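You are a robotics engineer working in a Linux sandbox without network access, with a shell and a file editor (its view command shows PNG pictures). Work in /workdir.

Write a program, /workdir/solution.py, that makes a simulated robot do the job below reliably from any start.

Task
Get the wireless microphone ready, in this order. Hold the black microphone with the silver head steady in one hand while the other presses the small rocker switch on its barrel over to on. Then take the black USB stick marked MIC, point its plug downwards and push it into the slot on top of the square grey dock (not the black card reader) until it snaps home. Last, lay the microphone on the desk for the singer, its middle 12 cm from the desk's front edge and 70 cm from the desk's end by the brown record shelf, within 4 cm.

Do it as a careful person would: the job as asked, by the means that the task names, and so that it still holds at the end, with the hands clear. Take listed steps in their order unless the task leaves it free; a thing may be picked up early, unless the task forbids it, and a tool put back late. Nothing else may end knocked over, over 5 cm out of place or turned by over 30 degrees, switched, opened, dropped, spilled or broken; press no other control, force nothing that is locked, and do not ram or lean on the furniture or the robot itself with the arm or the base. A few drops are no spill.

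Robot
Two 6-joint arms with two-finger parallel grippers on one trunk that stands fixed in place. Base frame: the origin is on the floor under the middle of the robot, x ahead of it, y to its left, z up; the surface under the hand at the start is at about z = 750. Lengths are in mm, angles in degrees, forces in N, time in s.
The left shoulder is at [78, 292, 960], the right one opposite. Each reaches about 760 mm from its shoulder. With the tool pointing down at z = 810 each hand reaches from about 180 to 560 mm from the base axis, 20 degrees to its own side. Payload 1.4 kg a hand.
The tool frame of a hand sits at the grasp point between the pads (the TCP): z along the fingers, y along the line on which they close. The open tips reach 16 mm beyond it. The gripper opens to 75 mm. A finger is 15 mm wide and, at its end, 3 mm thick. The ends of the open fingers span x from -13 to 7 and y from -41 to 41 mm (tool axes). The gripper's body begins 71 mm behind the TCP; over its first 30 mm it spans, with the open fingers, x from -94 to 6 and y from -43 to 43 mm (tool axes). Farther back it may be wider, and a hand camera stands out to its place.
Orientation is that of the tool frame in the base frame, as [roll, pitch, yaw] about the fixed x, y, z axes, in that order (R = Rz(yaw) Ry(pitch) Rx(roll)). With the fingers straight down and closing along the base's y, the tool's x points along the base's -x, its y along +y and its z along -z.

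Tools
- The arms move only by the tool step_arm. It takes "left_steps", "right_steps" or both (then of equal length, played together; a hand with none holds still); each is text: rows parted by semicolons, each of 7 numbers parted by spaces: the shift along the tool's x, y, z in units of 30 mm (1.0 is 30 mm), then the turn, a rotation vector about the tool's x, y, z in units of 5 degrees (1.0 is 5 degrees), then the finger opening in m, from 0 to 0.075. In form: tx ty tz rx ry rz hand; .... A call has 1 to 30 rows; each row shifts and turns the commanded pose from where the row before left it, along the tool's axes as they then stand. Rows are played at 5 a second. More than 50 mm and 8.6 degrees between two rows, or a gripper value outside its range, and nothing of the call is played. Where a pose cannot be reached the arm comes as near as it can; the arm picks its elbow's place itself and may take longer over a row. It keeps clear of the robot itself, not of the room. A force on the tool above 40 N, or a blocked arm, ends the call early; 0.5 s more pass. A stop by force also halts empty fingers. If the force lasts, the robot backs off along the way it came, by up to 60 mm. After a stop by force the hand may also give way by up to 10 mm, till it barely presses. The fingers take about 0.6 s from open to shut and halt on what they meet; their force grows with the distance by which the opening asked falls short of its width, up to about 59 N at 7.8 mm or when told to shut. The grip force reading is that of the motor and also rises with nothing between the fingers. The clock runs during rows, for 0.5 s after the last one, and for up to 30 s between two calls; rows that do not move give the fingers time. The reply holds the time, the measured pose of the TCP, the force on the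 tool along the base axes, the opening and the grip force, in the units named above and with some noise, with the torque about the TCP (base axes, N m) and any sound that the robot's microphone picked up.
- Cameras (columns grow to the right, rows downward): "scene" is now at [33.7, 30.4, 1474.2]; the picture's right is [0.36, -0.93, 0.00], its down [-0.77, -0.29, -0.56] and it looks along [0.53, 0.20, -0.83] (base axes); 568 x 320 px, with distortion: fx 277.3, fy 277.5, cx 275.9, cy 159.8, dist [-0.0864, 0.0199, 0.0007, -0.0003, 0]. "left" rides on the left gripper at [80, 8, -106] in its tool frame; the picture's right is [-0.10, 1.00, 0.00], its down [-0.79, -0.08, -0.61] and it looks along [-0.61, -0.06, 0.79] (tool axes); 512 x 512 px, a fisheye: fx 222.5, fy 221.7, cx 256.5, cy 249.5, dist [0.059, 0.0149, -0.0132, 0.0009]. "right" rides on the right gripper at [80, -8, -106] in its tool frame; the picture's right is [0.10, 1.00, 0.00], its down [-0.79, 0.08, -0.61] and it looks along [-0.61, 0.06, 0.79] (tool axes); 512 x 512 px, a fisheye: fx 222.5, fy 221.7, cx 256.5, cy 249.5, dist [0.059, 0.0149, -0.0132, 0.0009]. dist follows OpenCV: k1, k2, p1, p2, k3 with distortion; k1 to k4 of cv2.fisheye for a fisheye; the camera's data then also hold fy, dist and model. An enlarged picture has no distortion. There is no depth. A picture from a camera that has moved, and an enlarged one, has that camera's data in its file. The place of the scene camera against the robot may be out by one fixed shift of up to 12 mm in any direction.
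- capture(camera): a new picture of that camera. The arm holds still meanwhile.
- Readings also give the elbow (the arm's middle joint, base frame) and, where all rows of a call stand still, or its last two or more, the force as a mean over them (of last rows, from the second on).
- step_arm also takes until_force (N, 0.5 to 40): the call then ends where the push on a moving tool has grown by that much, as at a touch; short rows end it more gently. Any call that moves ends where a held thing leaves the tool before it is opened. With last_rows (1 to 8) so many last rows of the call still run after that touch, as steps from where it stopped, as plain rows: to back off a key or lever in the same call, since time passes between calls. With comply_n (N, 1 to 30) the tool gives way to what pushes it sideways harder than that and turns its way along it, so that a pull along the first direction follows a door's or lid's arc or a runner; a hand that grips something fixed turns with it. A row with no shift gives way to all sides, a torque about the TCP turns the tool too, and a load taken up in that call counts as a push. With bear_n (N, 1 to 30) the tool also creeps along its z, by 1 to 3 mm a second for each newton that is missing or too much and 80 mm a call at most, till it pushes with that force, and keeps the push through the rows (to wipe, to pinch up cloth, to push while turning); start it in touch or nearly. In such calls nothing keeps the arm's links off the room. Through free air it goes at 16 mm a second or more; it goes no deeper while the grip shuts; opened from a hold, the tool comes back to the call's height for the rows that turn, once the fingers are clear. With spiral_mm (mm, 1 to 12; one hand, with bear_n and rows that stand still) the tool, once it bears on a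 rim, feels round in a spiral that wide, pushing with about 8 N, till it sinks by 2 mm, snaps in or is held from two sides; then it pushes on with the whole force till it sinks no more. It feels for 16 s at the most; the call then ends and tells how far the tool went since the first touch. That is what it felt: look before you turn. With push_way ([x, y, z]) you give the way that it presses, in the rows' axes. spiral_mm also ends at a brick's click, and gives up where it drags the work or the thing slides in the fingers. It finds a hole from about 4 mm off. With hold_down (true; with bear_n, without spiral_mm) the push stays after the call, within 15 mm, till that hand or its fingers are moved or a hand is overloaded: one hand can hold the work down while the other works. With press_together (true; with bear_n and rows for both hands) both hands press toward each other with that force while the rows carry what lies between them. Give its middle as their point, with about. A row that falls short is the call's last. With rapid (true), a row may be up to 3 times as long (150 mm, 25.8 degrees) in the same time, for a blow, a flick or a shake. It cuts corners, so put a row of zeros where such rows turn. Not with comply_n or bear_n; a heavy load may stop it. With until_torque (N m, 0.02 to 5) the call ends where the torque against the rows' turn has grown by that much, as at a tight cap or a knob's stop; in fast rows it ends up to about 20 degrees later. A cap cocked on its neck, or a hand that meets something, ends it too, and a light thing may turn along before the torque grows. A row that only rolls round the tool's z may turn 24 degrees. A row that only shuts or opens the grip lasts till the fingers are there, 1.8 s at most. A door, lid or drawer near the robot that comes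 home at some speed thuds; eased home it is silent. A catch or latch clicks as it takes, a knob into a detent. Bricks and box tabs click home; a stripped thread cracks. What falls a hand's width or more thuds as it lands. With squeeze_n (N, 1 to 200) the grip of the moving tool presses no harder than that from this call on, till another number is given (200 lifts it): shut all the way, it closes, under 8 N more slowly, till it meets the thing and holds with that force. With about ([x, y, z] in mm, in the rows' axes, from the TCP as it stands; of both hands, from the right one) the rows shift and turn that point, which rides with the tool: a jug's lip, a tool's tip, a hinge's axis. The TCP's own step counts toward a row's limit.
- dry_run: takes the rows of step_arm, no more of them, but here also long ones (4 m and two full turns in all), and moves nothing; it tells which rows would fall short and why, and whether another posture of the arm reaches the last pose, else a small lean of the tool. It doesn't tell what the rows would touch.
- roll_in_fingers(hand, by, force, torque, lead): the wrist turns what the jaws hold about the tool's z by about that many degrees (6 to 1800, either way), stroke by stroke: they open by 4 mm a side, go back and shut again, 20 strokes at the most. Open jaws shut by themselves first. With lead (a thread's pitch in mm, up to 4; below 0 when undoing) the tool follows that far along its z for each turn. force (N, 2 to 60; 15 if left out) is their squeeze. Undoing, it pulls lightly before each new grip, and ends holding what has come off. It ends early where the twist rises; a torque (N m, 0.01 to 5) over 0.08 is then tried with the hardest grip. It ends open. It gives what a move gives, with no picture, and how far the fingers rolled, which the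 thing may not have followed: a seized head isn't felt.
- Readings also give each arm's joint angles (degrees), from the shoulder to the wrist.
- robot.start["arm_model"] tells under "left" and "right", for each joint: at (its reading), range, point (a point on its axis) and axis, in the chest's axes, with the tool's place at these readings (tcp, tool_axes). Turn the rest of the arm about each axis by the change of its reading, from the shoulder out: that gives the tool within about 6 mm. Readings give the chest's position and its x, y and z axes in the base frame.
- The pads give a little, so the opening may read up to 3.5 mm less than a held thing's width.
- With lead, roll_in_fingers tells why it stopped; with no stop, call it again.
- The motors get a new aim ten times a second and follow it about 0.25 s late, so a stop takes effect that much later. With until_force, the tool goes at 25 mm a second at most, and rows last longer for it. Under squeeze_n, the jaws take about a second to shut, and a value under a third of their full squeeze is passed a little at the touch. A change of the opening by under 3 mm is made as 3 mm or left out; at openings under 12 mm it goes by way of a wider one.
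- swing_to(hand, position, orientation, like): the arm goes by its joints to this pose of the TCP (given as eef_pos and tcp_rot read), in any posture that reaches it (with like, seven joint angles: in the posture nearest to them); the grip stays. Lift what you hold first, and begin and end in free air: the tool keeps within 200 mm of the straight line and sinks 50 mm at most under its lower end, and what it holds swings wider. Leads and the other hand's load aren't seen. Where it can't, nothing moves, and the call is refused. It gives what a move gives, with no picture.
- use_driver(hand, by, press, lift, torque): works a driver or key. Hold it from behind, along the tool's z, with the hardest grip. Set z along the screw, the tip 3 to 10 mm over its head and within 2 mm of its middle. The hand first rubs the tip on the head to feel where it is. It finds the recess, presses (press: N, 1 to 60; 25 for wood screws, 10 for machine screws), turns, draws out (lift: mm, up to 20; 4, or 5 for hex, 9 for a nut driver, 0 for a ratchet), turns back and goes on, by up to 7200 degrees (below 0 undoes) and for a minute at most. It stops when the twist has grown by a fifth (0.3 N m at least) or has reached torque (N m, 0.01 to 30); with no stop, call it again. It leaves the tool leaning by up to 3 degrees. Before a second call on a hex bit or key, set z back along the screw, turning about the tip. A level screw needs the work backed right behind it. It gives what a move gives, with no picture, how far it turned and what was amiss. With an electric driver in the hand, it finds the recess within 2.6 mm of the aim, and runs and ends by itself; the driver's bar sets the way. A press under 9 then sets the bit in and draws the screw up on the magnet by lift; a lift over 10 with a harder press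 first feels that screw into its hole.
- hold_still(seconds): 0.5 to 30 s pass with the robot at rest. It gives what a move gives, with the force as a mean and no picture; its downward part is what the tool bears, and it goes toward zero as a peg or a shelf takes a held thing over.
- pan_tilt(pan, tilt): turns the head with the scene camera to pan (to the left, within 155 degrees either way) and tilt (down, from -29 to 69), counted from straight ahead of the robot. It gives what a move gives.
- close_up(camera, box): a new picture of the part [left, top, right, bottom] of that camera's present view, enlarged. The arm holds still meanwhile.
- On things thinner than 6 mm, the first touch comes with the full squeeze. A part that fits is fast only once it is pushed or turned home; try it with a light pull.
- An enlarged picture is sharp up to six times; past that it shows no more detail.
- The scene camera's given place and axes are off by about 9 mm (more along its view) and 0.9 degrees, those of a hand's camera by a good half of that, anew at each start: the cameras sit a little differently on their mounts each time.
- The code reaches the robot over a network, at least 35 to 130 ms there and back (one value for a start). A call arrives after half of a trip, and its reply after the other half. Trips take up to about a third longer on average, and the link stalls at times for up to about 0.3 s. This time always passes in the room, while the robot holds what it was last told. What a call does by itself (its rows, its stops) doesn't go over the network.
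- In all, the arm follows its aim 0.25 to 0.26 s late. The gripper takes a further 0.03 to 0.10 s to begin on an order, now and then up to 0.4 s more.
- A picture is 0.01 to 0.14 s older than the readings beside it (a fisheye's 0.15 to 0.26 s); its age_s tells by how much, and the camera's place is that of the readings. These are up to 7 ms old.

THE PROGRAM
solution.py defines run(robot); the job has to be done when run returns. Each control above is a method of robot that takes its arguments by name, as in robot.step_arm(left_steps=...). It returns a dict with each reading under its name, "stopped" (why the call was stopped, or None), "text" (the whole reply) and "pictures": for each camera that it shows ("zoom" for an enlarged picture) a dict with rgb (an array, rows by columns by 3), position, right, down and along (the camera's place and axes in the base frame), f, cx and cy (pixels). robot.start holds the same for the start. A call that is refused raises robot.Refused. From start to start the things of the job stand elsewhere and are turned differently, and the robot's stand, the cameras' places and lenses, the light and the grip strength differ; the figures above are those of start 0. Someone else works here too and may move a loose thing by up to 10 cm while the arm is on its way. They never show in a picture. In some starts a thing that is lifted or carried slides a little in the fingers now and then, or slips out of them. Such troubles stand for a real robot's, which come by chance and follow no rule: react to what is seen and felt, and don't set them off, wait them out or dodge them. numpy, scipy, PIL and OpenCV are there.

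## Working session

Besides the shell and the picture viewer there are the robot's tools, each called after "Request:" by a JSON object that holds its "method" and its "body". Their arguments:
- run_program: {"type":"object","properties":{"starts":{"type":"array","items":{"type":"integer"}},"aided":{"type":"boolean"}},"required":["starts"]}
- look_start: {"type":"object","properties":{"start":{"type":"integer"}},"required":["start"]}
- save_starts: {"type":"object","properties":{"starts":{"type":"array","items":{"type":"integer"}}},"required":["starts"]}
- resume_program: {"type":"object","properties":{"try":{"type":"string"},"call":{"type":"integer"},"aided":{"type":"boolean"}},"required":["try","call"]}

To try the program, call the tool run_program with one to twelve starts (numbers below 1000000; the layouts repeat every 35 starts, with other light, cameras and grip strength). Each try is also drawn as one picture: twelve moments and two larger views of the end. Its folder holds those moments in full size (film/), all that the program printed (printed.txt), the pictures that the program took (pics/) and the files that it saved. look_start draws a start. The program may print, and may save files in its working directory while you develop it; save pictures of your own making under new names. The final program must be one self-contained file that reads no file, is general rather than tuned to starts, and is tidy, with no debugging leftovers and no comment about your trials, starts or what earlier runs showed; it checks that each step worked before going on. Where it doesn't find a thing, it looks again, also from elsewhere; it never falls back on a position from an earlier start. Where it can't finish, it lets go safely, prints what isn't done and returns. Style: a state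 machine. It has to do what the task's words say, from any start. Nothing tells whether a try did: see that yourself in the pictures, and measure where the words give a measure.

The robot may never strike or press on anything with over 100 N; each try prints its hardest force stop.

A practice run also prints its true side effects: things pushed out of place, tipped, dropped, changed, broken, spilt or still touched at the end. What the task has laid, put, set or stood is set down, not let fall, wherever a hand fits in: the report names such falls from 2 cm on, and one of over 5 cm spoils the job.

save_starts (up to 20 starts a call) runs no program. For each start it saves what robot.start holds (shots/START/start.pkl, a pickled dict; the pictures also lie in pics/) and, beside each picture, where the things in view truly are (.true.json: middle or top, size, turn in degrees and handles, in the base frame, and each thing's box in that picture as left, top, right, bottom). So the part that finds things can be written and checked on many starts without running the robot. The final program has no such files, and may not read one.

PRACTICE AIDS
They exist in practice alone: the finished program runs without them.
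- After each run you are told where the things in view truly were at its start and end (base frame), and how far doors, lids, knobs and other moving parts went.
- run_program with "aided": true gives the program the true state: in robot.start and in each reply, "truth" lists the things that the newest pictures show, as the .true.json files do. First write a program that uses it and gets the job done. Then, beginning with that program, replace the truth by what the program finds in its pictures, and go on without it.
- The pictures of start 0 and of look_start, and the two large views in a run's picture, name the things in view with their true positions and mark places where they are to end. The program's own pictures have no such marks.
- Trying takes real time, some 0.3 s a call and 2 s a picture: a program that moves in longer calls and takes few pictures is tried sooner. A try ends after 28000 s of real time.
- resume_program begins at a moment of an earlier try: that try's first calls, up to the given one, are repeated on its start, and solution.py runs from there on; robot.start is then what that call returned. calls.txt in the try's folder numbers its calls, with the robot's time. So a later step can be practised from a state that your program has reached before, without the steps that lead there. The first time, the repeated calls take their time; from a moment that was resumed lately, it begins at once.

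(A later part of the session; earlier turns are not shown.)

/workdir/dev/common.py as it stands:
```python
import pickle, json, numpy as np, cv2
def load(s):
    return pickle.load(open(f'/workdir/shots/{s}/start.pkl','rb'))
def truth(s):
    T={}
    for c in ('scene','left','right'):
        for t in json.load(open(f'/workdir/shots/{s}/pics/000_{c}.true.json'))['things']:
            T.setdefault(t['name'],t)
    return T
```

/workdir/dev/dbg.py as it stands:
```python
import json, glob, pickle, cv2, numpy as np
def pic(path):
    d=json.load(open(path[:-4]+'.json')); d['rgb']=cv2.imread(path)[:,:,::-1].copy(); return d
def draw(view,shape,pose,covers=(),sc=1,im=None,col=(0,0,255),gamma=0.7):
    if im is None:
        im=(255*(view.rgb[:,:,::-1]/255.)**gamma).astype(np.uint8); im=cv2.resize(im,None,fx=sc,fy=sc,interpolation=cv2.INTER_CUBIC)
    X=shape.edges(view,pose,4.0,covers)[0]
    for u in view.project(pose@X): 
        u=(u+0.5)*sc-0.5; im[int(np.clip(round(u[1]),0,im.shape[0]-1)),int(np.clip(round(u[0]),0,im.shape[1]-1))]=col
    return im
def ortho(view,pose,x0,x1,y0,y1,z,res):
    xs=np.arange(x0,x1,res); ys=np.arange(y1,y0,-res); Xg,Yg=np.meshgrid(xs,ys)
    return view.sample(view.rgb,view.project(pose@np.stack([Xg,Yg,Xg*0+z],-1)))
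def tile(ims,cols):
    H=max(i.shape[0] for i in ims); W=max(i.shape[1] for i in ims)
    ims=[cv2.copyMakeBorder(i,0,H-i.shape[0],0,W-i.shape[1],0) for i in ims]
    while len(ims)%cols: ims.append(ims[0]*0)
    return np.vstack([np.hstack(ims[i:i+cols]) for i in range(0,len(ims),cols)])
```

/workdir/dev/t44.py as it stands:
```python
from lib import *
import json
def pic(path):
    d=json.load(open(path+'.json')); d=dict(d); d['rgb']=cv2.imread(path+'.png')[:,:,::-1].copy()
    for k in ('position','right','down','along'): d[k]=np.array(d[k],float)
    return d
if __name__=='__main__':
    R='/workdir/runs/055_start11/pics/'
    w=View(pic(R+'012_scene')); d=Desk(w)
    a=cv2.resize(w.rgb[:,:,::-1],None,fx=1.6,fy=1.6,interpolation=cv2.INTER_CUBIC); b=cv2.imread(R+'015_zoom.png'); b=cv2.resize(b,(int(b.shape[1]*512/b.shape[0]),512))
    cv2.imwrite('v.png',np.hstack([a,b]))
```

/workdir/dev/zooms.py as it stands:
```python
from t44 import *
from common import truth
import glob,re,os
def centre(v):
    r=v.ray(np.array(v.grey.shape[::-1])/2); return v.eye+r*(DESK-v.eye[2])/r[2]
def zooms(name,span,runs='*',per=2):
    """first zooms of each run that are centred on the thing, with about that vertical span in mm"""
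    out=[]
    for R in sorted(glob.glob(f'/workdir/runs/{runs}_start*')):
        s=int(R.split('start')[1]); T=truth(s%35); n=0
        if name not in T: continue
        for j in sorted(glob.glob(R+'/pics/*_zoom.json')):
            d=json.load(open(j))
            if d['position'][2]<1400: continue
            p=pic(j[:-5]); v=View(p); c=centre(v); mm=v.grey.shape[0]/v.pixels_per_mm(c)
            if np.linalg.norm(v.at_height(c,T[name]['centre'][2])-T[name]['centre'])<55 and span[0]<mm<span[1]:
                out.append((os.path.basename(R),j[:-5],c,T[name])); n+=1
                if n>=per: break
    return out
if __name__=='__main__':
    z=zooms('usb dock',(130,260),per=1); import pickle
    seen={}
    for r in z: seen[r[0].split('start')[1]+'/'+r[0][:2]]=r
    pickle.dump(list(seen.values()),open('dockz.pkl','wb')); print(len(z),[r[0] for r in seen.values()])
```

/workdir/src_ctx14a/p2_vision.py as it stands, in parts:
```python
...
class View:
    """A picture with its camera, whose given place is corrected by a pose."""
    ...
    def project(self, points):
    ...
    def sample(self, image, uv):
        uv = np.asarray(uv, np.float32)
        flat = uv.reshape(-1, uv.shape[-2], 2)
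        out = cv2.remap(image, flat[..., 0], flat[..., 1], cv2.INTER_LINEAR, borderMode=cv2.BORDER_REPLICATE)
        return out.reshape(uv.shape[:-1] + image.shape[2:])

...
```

Request:
{"method": "resume_program", "body": {"try": "085_start142", "call": 188}}

```text
start 142: the program ran to its end; ended at 389 s after 44 calls; force stops 0; side effects: none; picture: runs/086_start142/film.png
truly, at the start (base frame, mm): wireless microphone middle [522.0, 31.0, 772.0], turned -135.0 degrees; usb dock middle [673.0, -338.0, 766.0], turned 60.0 degrees; microphone receiver middle [410.0, -85.0, 754.0], turned -135.0 degrees; pitch wheel middle [382.0, -474.0, 790.0], turned to -0.0 degrees (shut -40.0, open 40.0); usb stick middle [545.0, -310.0, 754.0], turned -65.0 degrees; modulation wheel middle [361.0, -495.0, 790.0], turned to -0.0 degrees (shut 0.0, open 80.0); volume slider middle [338.0, -518.0, 813.0], slid to 22.0 (shut 0.0, open 44.0); octave down button middle [425.0, -515.0, 807.0], slid to -0.0 (shut 0.0, open 2.0); first octave c key middle [323.0, -548.0, 799.0], turned to -0.0 degrees (shut 0.0, open 3.0); octave up button middle [405.0, -537.0, 807.0], slid to -0.0 (shut 0.0, open 2.0); usb stick middle [604.0, -322.0, 755.0], turned -56.0 degrees
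truly, at the end (base frame, mm): wireless microphone middle [530.0, 30.0, 772.0], turned -139.0 degrees; usb dock middle [667.0, -296.0, 766.0], turned 107.0 degrees; desk front top [138.0, -421.0, 750.0], turned -135.0 degrees; volume slider middle [338.0, -518.0, 813.0], slid to 22.0 (shut 0.0, open 44.0); first octave d key middle [305.0, -568.0, 799.0], turned to -0.0 degrees (shut 0.0, open 3.0); first octave e key middle [286.0, -586.0, 799.0], turned to -0.0 degrees (shut 0.0, open 3.0); first octave c key middle [323.0, -548.0, 799.0], turned to -0.0 degrees (shut 0.0, open 3.0); first octave f key middle [272.0, -599.0, 799.0], turned to -0.0 degrees (shut 0.0, open 3.0); first octave g key middle [255.0, -618.0, 799.0], turned to -0.0 degrees (shut 0.0, open 3.0); first octave d sharp key middle [318.0, -600.0, 804.0], turned to -0.0 degrees (shut 0.0, open 3.0); first octave c sharp key middle [338.0, -579.0, 804.0], turned to -0.0 degrees (shut 0.0, open 3.0); first octave f sharp key middle [289.0, -630.0, 804.0], turned to -0.0 degrees (shut 0.0, open 3.0); first octave a key middle [237.0, -637.0, 799.0], turned to -0.0 degrees (shut 0.0, open 3.0); modulation wheel middle [361.0, -495.0, 790.0], turned to -0.0 degrees (shut 0.0, open 80.0); first octave g sharp key middle [270.0, -650.0, 804.0], turned to -0.0 degrees (shut 0.0, open 3.0); midi keyboard power switch middle [382.0, -560.0, 808.0], turned to 10.0 degrees (shut -10.0, open 10.0)
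truly, parts that move: pitch wheel turns from -40 (shut) to 40 (open) degrees: -0 at the start, -0 to -0 on the way, -0 at the end; modulation wheel turns from 0 (shut) to 80 (open) degrees: -0 at the start, -0 to -0 on the way, -0 at the end; volume slider slides from 0 (shut) to 44 (open) mm: 22 at the start, 22 to 22 on the way, 22 at the end; octave down button slides from 0 (shut) to 2 (open) mm: -0 at the start, -0 to -0 on the way, -0 at the end; first octave c key turns from 0 (shut) to 3 (open) degrees: -0 at the start, -0 to -0 on the way, -0 at the end; octave up button slides from 0 (shut) to 2 (open) mm: -0 at the start, -0 to -0 on the way, -0 at the end; first octave d key turns from 0 (shut) to 3 (open) degrees: -0 at the start, -0 to -0 on the way, -0 at the end; first octave e key turns from 0 (shut) to 3 (open) degrees: -0 at the start, -0 to -0 on the way, -0 at the end
done: switch the microphone on
done: plug the MIC stick into the dock
NOT done: lay the microphone at the singer's place
```

```bash
cd /workdir; sed 's/  */ /g' runs/086_start142/log.txt | cut -c1-170; cd dev; cat > t98.py <<'E'
from zooms import *
from dbg import tile
import sys
R=sorted(glob.glob('/workdir/runs/'+sys.argv[1]+'*'))[0]; out=[]
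for j in sorted(glob.glob(R+'/pics/*_scene.json')):
    v=View(pic(j[:-5])); x,y=np.meshgrid(np.arange(760,480,-0.7),np.arange(-190,-470,-0.7),indexing='ij')
    g=np.stack([x,y,np.full_like(x,757.)],-1); out.append(v.sample(v.rgb,v.project(g))[:,:,::-1].copy())
out+=[cv2.resize(cv2.imread(f),(400,400)) for f in sorted(glob.glob(R+'/fit*.png'))]
cv2.imwrite('v.png',tile(out[:8],4))
E
python3 t98.py 086
```

```text
== snap 0 survey call 188 t 322.9
# home red 0.0 [ 549. -308. 754.5] -156.11192953795717
# home green 0.8141193781931874 [ 609.6 -323.4 754.5] 32.69119484427204
# home blue 0.8767220756703707 [ 600.6 -372.3 754.5] 43.45548594195878
189 326.1 r n1 {'pan': 3, 'tilt': 54} [228.7, -500.2, 1030.2] [-179.5, 0.2, 179.9] F[2.3, -0.7, 1.3] o35.9/0.0 
# find microphone [538.8 33.6 771.5] 0.92 (array([538.9, 33.5, 771.5]), -74, 0)
# roll -9.65825435717135
# coloured red [ 538. -319. 750.] 0.84 [ 549.8 -311.2 754.5] 24
# coloured green [ 616. -328. 750.] 0.71 [ 631.3 -332.4 754.5] -11
# coloured blue [ 622. -373. 750.] 0.93 [ 613.6 -376.2 754.5] 47
# goal [ 374. -145.2 750. ]
== snap 1 lay_back call 195 t 327.2
# lay back green stick [-190, -190, 1, 16, 29, 16, -153, -190, -190, -190, -190, -190]
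# travel right 0 17 [172, 57]
196 336.4 r n21 [611.0, -329.4, 837.8] [180.0, 39.5, 169.0] F[-4.3, -0.6, -0.5] o31.8/0.1 
 fit 0 stick 0.74 [ 1.3 4.1 -3.4] [-0.4 -1.2 -2.9]
199 340.0 r n6 [611.7, -323.7, 790.9] [180.0, 40.9, 166.3] F[0.1, -0.1, 2.4] o31.8/0.1 
 fit 1 stick 0.56 [ 0.8 -0.9 2.4] [-0. 0.1 -0. ]
 fit 2 stick 0.63 [-0.5 -0.6 2.1] [0.7 2.6 0.6]
202 342.9 r n3 [612.5, -323.6, 781.5] [179.8, 41.0, 166.1] F[-2.0, -0.1, 2.2] o31.8/0.1 
203 345.4 r n10 [618.2, -325.3, 767.7] [-179.6, 42.6, 166.1] F[-4.2, -0.1, 6.1] o31.8/0.1 
204 346.6 r n3 [618.5, -325.8, 768.9] [-179.6, 42.9, 166.1] F[3.5, -0.9, 1.1] o31.8/0.5 
# touch 4.5
205 347.6 r n2 [615.8, -325.1, 769.2] [-179.2, 41.9, 166.4] F[0.1, -0.5, -2.2] o31.8/0.1 
206 348.5 r n2 [614.4, -324.0, 772.1] [-179.2, 41.6, 166.6] F[0.2, -0.2, -3.6] o31.8/0.1 
207 349.5 r n2 [616.6, -323.7, 773.4] [-179.4, 42.2, 166.4] F[4.4, -0.7, -1.4] o31.8/0.2 
208 350.4 r n2 [612.2, -324.6, 768.8] [-179.2, 41.8, 166.5] F[4.2, 0.2, -1.2] o31.8/0.0 
# touched [-0.2 -4.9 -3.1] [0.4 1. 2.9] [-1.7 -0.7 -0.2]
209 352.1 r n5 [613.5, -325.3, 770.9] [-179.1, 42.3, 166.5] F[2.7, 0.0, -0.6] o17.8/51.3 
210 353.5 r n4 [607.3, -343.4, 780.7] [-175.5, 41.6, 167.3] F[3.3, -3.3, -1.4] o17.8/51.1 
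211 355.1 r n5 [605.9, -343.7, 781.8] [-175.2, 41.2, 167.4] F[0.2, -3.8, -2.7] o17.8/51.1 
212 356.6 r n5 [609.8, -331.1, 783.8] [-178.9, 41.5, 165.8] F[-0.1, -2.8, -2.2] o17.8/51.5 
213 357.8 r n3 [612.4, -327.5, 785.2] [-179.3, 42.1, 166.5] F[2.3, -2.9, -1.9] o17.8/51.1 
# travel right 0 6 [-1, 9]
214 360.7 r n12 [606.8, -343.7, 791.3] [-172.8, 42.9, -146.6] F[1.9, -0.8, -2.9] o17.8/51.2 
215 362.1 r n4 [607.6, -344.9, 793.0] [-172.6, 43.3, -146.7] F[7.2, -3.1, -2.6] o17.8/51.2 
216 363.4 r n4 [594.8, -331.8, 785.6] [-178.1, 42.2, -149.1] F[-3.8, -1.1, 2.3] o17.8/50.7 
217 364.6 r n3 [601.7, -334.5, 783.2] [-176.3, 43.1, -148.3] F[-1.6, -2.2, -0.7] o17.8/51.3 
218 365.9 r n4 [608.0, -340.6, 789.7] [-174.9, 43.8, -147.7] F[-1.2, -2.2, 0.2] o17.8/51.2 
219 368.7 r n11 [612.7, -353.4, 784.7] [-171.5, 44.1, -146.9] F[1.1, -4.0, 0.7] o17.8/50.9 
220 372.0 r n14 [589.3, -329.0, 767.9] [178.8, 41.7, -151.7] F[-0.5, -1.7, 1.5] o17.8/51.0 
221 373.6 r n5 [590.6, -329.7, 768.5] [-180.0, 41.7, -150.4] F[-3.3, 0.5, -1.1] o17.8/51.2 
222 375.3 r n5 [591.7, -330.1, 769.1] [-179.5, 41.7, -150.2] F[0.1, -1.0, 1.0] o21.8/0.8 
223 376.9 r n5 [592.3, -330.5, 769.1] [-179.1, 41.8, -149.7] F[2.8, -0.3, -0.6] o31.8/0.1 
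224 378.8 r n7 [590.0, -330.7, 835.4] [-179.3, 41.6, -149.9] F[0.6, -0.5, -2.4] o31.8/0.0 
# travel right 0 28 [58, 179]
225 383.4 r n20 [228.0, -499.3, 1030.2] [180.0, 0.3, -179.9] F[2.3, -1.5, 0.8] o31.8/0.2 
== snap 2 survey call 225 t 383.4
226 384.5 r n1 {'pan': 3, 'tilt': 54} [227.9, -499.3, 1030.2] [180.0, 0.3, -179.9] F[2.4, -1.6, 0.3] o31.8/0.0 
# find microphone [538.9 33.5 771.5] 0.92 (array([538.8, 33.6, 771.5]), -74, 0)
# roll -9.65572270202452
# coloured red [ 538. -319. 750.] 0.84 [ 549.8 -311.2 754.5] 24
# coloured green [ 598. -331. 750.] 0.88 [ 612.3 -322.8 754.5] 31
# coloured blue [ 631. -367. 750.] 0.93 [ 622.4 -368.9 754.5] 40
# goal [ 374. -145.2 750. ]
== snap 3 check_place call 232 t 385.6
```

View /workdir/dev/v.png

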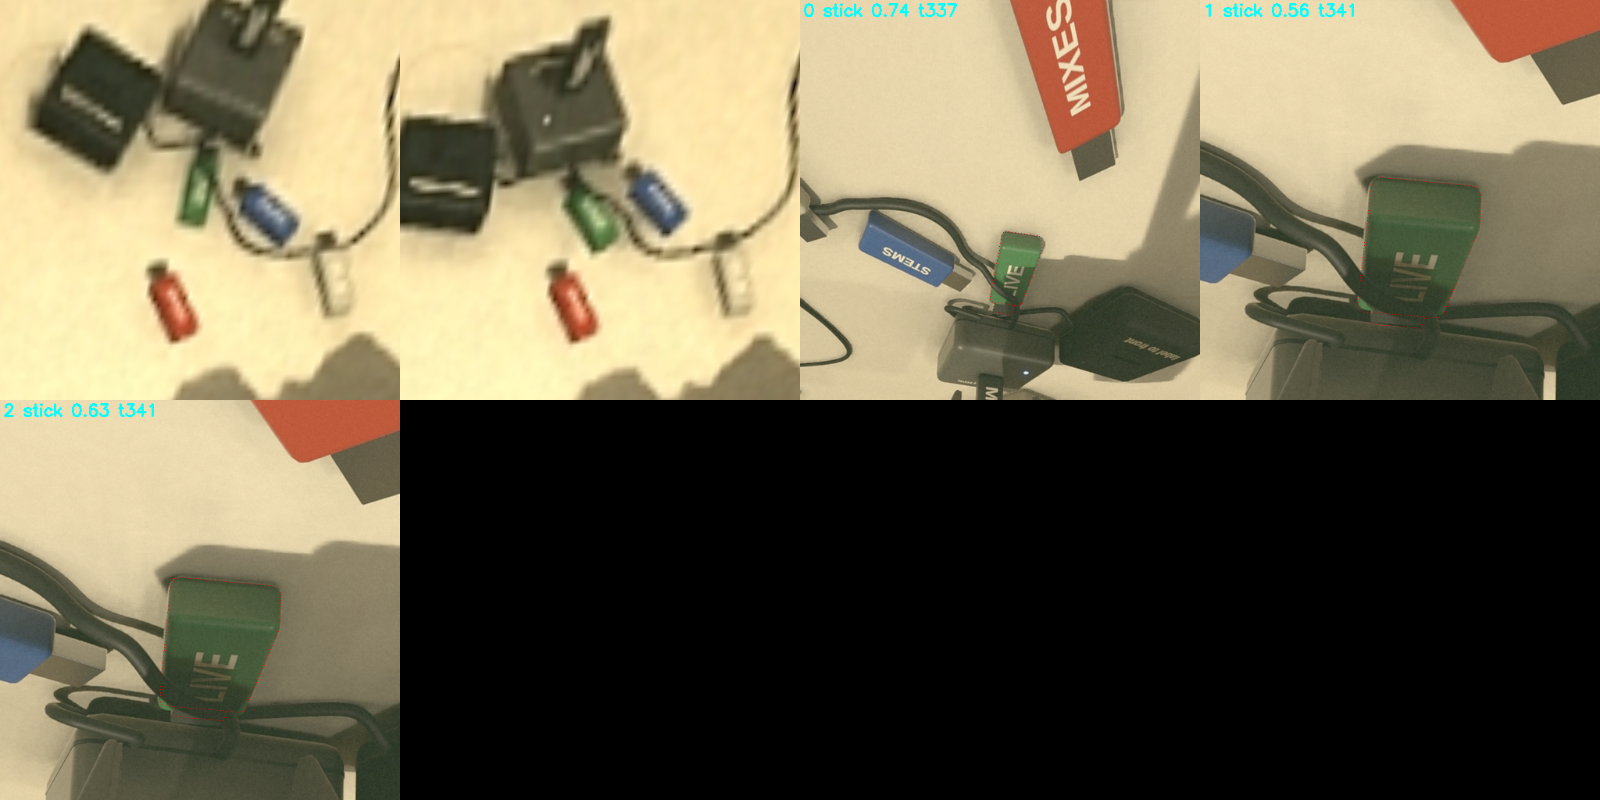

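```bash
cd /workdir && wc -l src/* && cat dev/build.sh
```

```text
  166 src/p1_geometry.py
  236 src/p2_vision.py
  248 src/p3_things.py
  356 src/p4_arm.py
  246 src/p5_plans.py
  594 src/p6_job.py
 1846 total
#!/bin/bash
# build.sh [experiment.py] -> solution.py with debug hooks;  build.sh final -> tidy program; build.sh resume RUN N [experiment.py]
cd /workdir
if [ "$1" = final ]; then cat src/p*.py | grep -vE '^\s*(say|tr|peek)\(' > solution.py
elif [ "$1" = resume ]; then R=$(ls -d /workdir/runs/$2*|head -1); (cat src/p*.py ${4:+dev/$4}; echo "RESUME='$R/snap$3.pkl'"; cat dev/debug.py) > solution.py; basename $R; grep "== snap $3 " $R/log.txt
else cat src/p*.py ${1:+dev/$1} dev/debug.py > solution.py; fi
python3 -m py_compile solution.py
```

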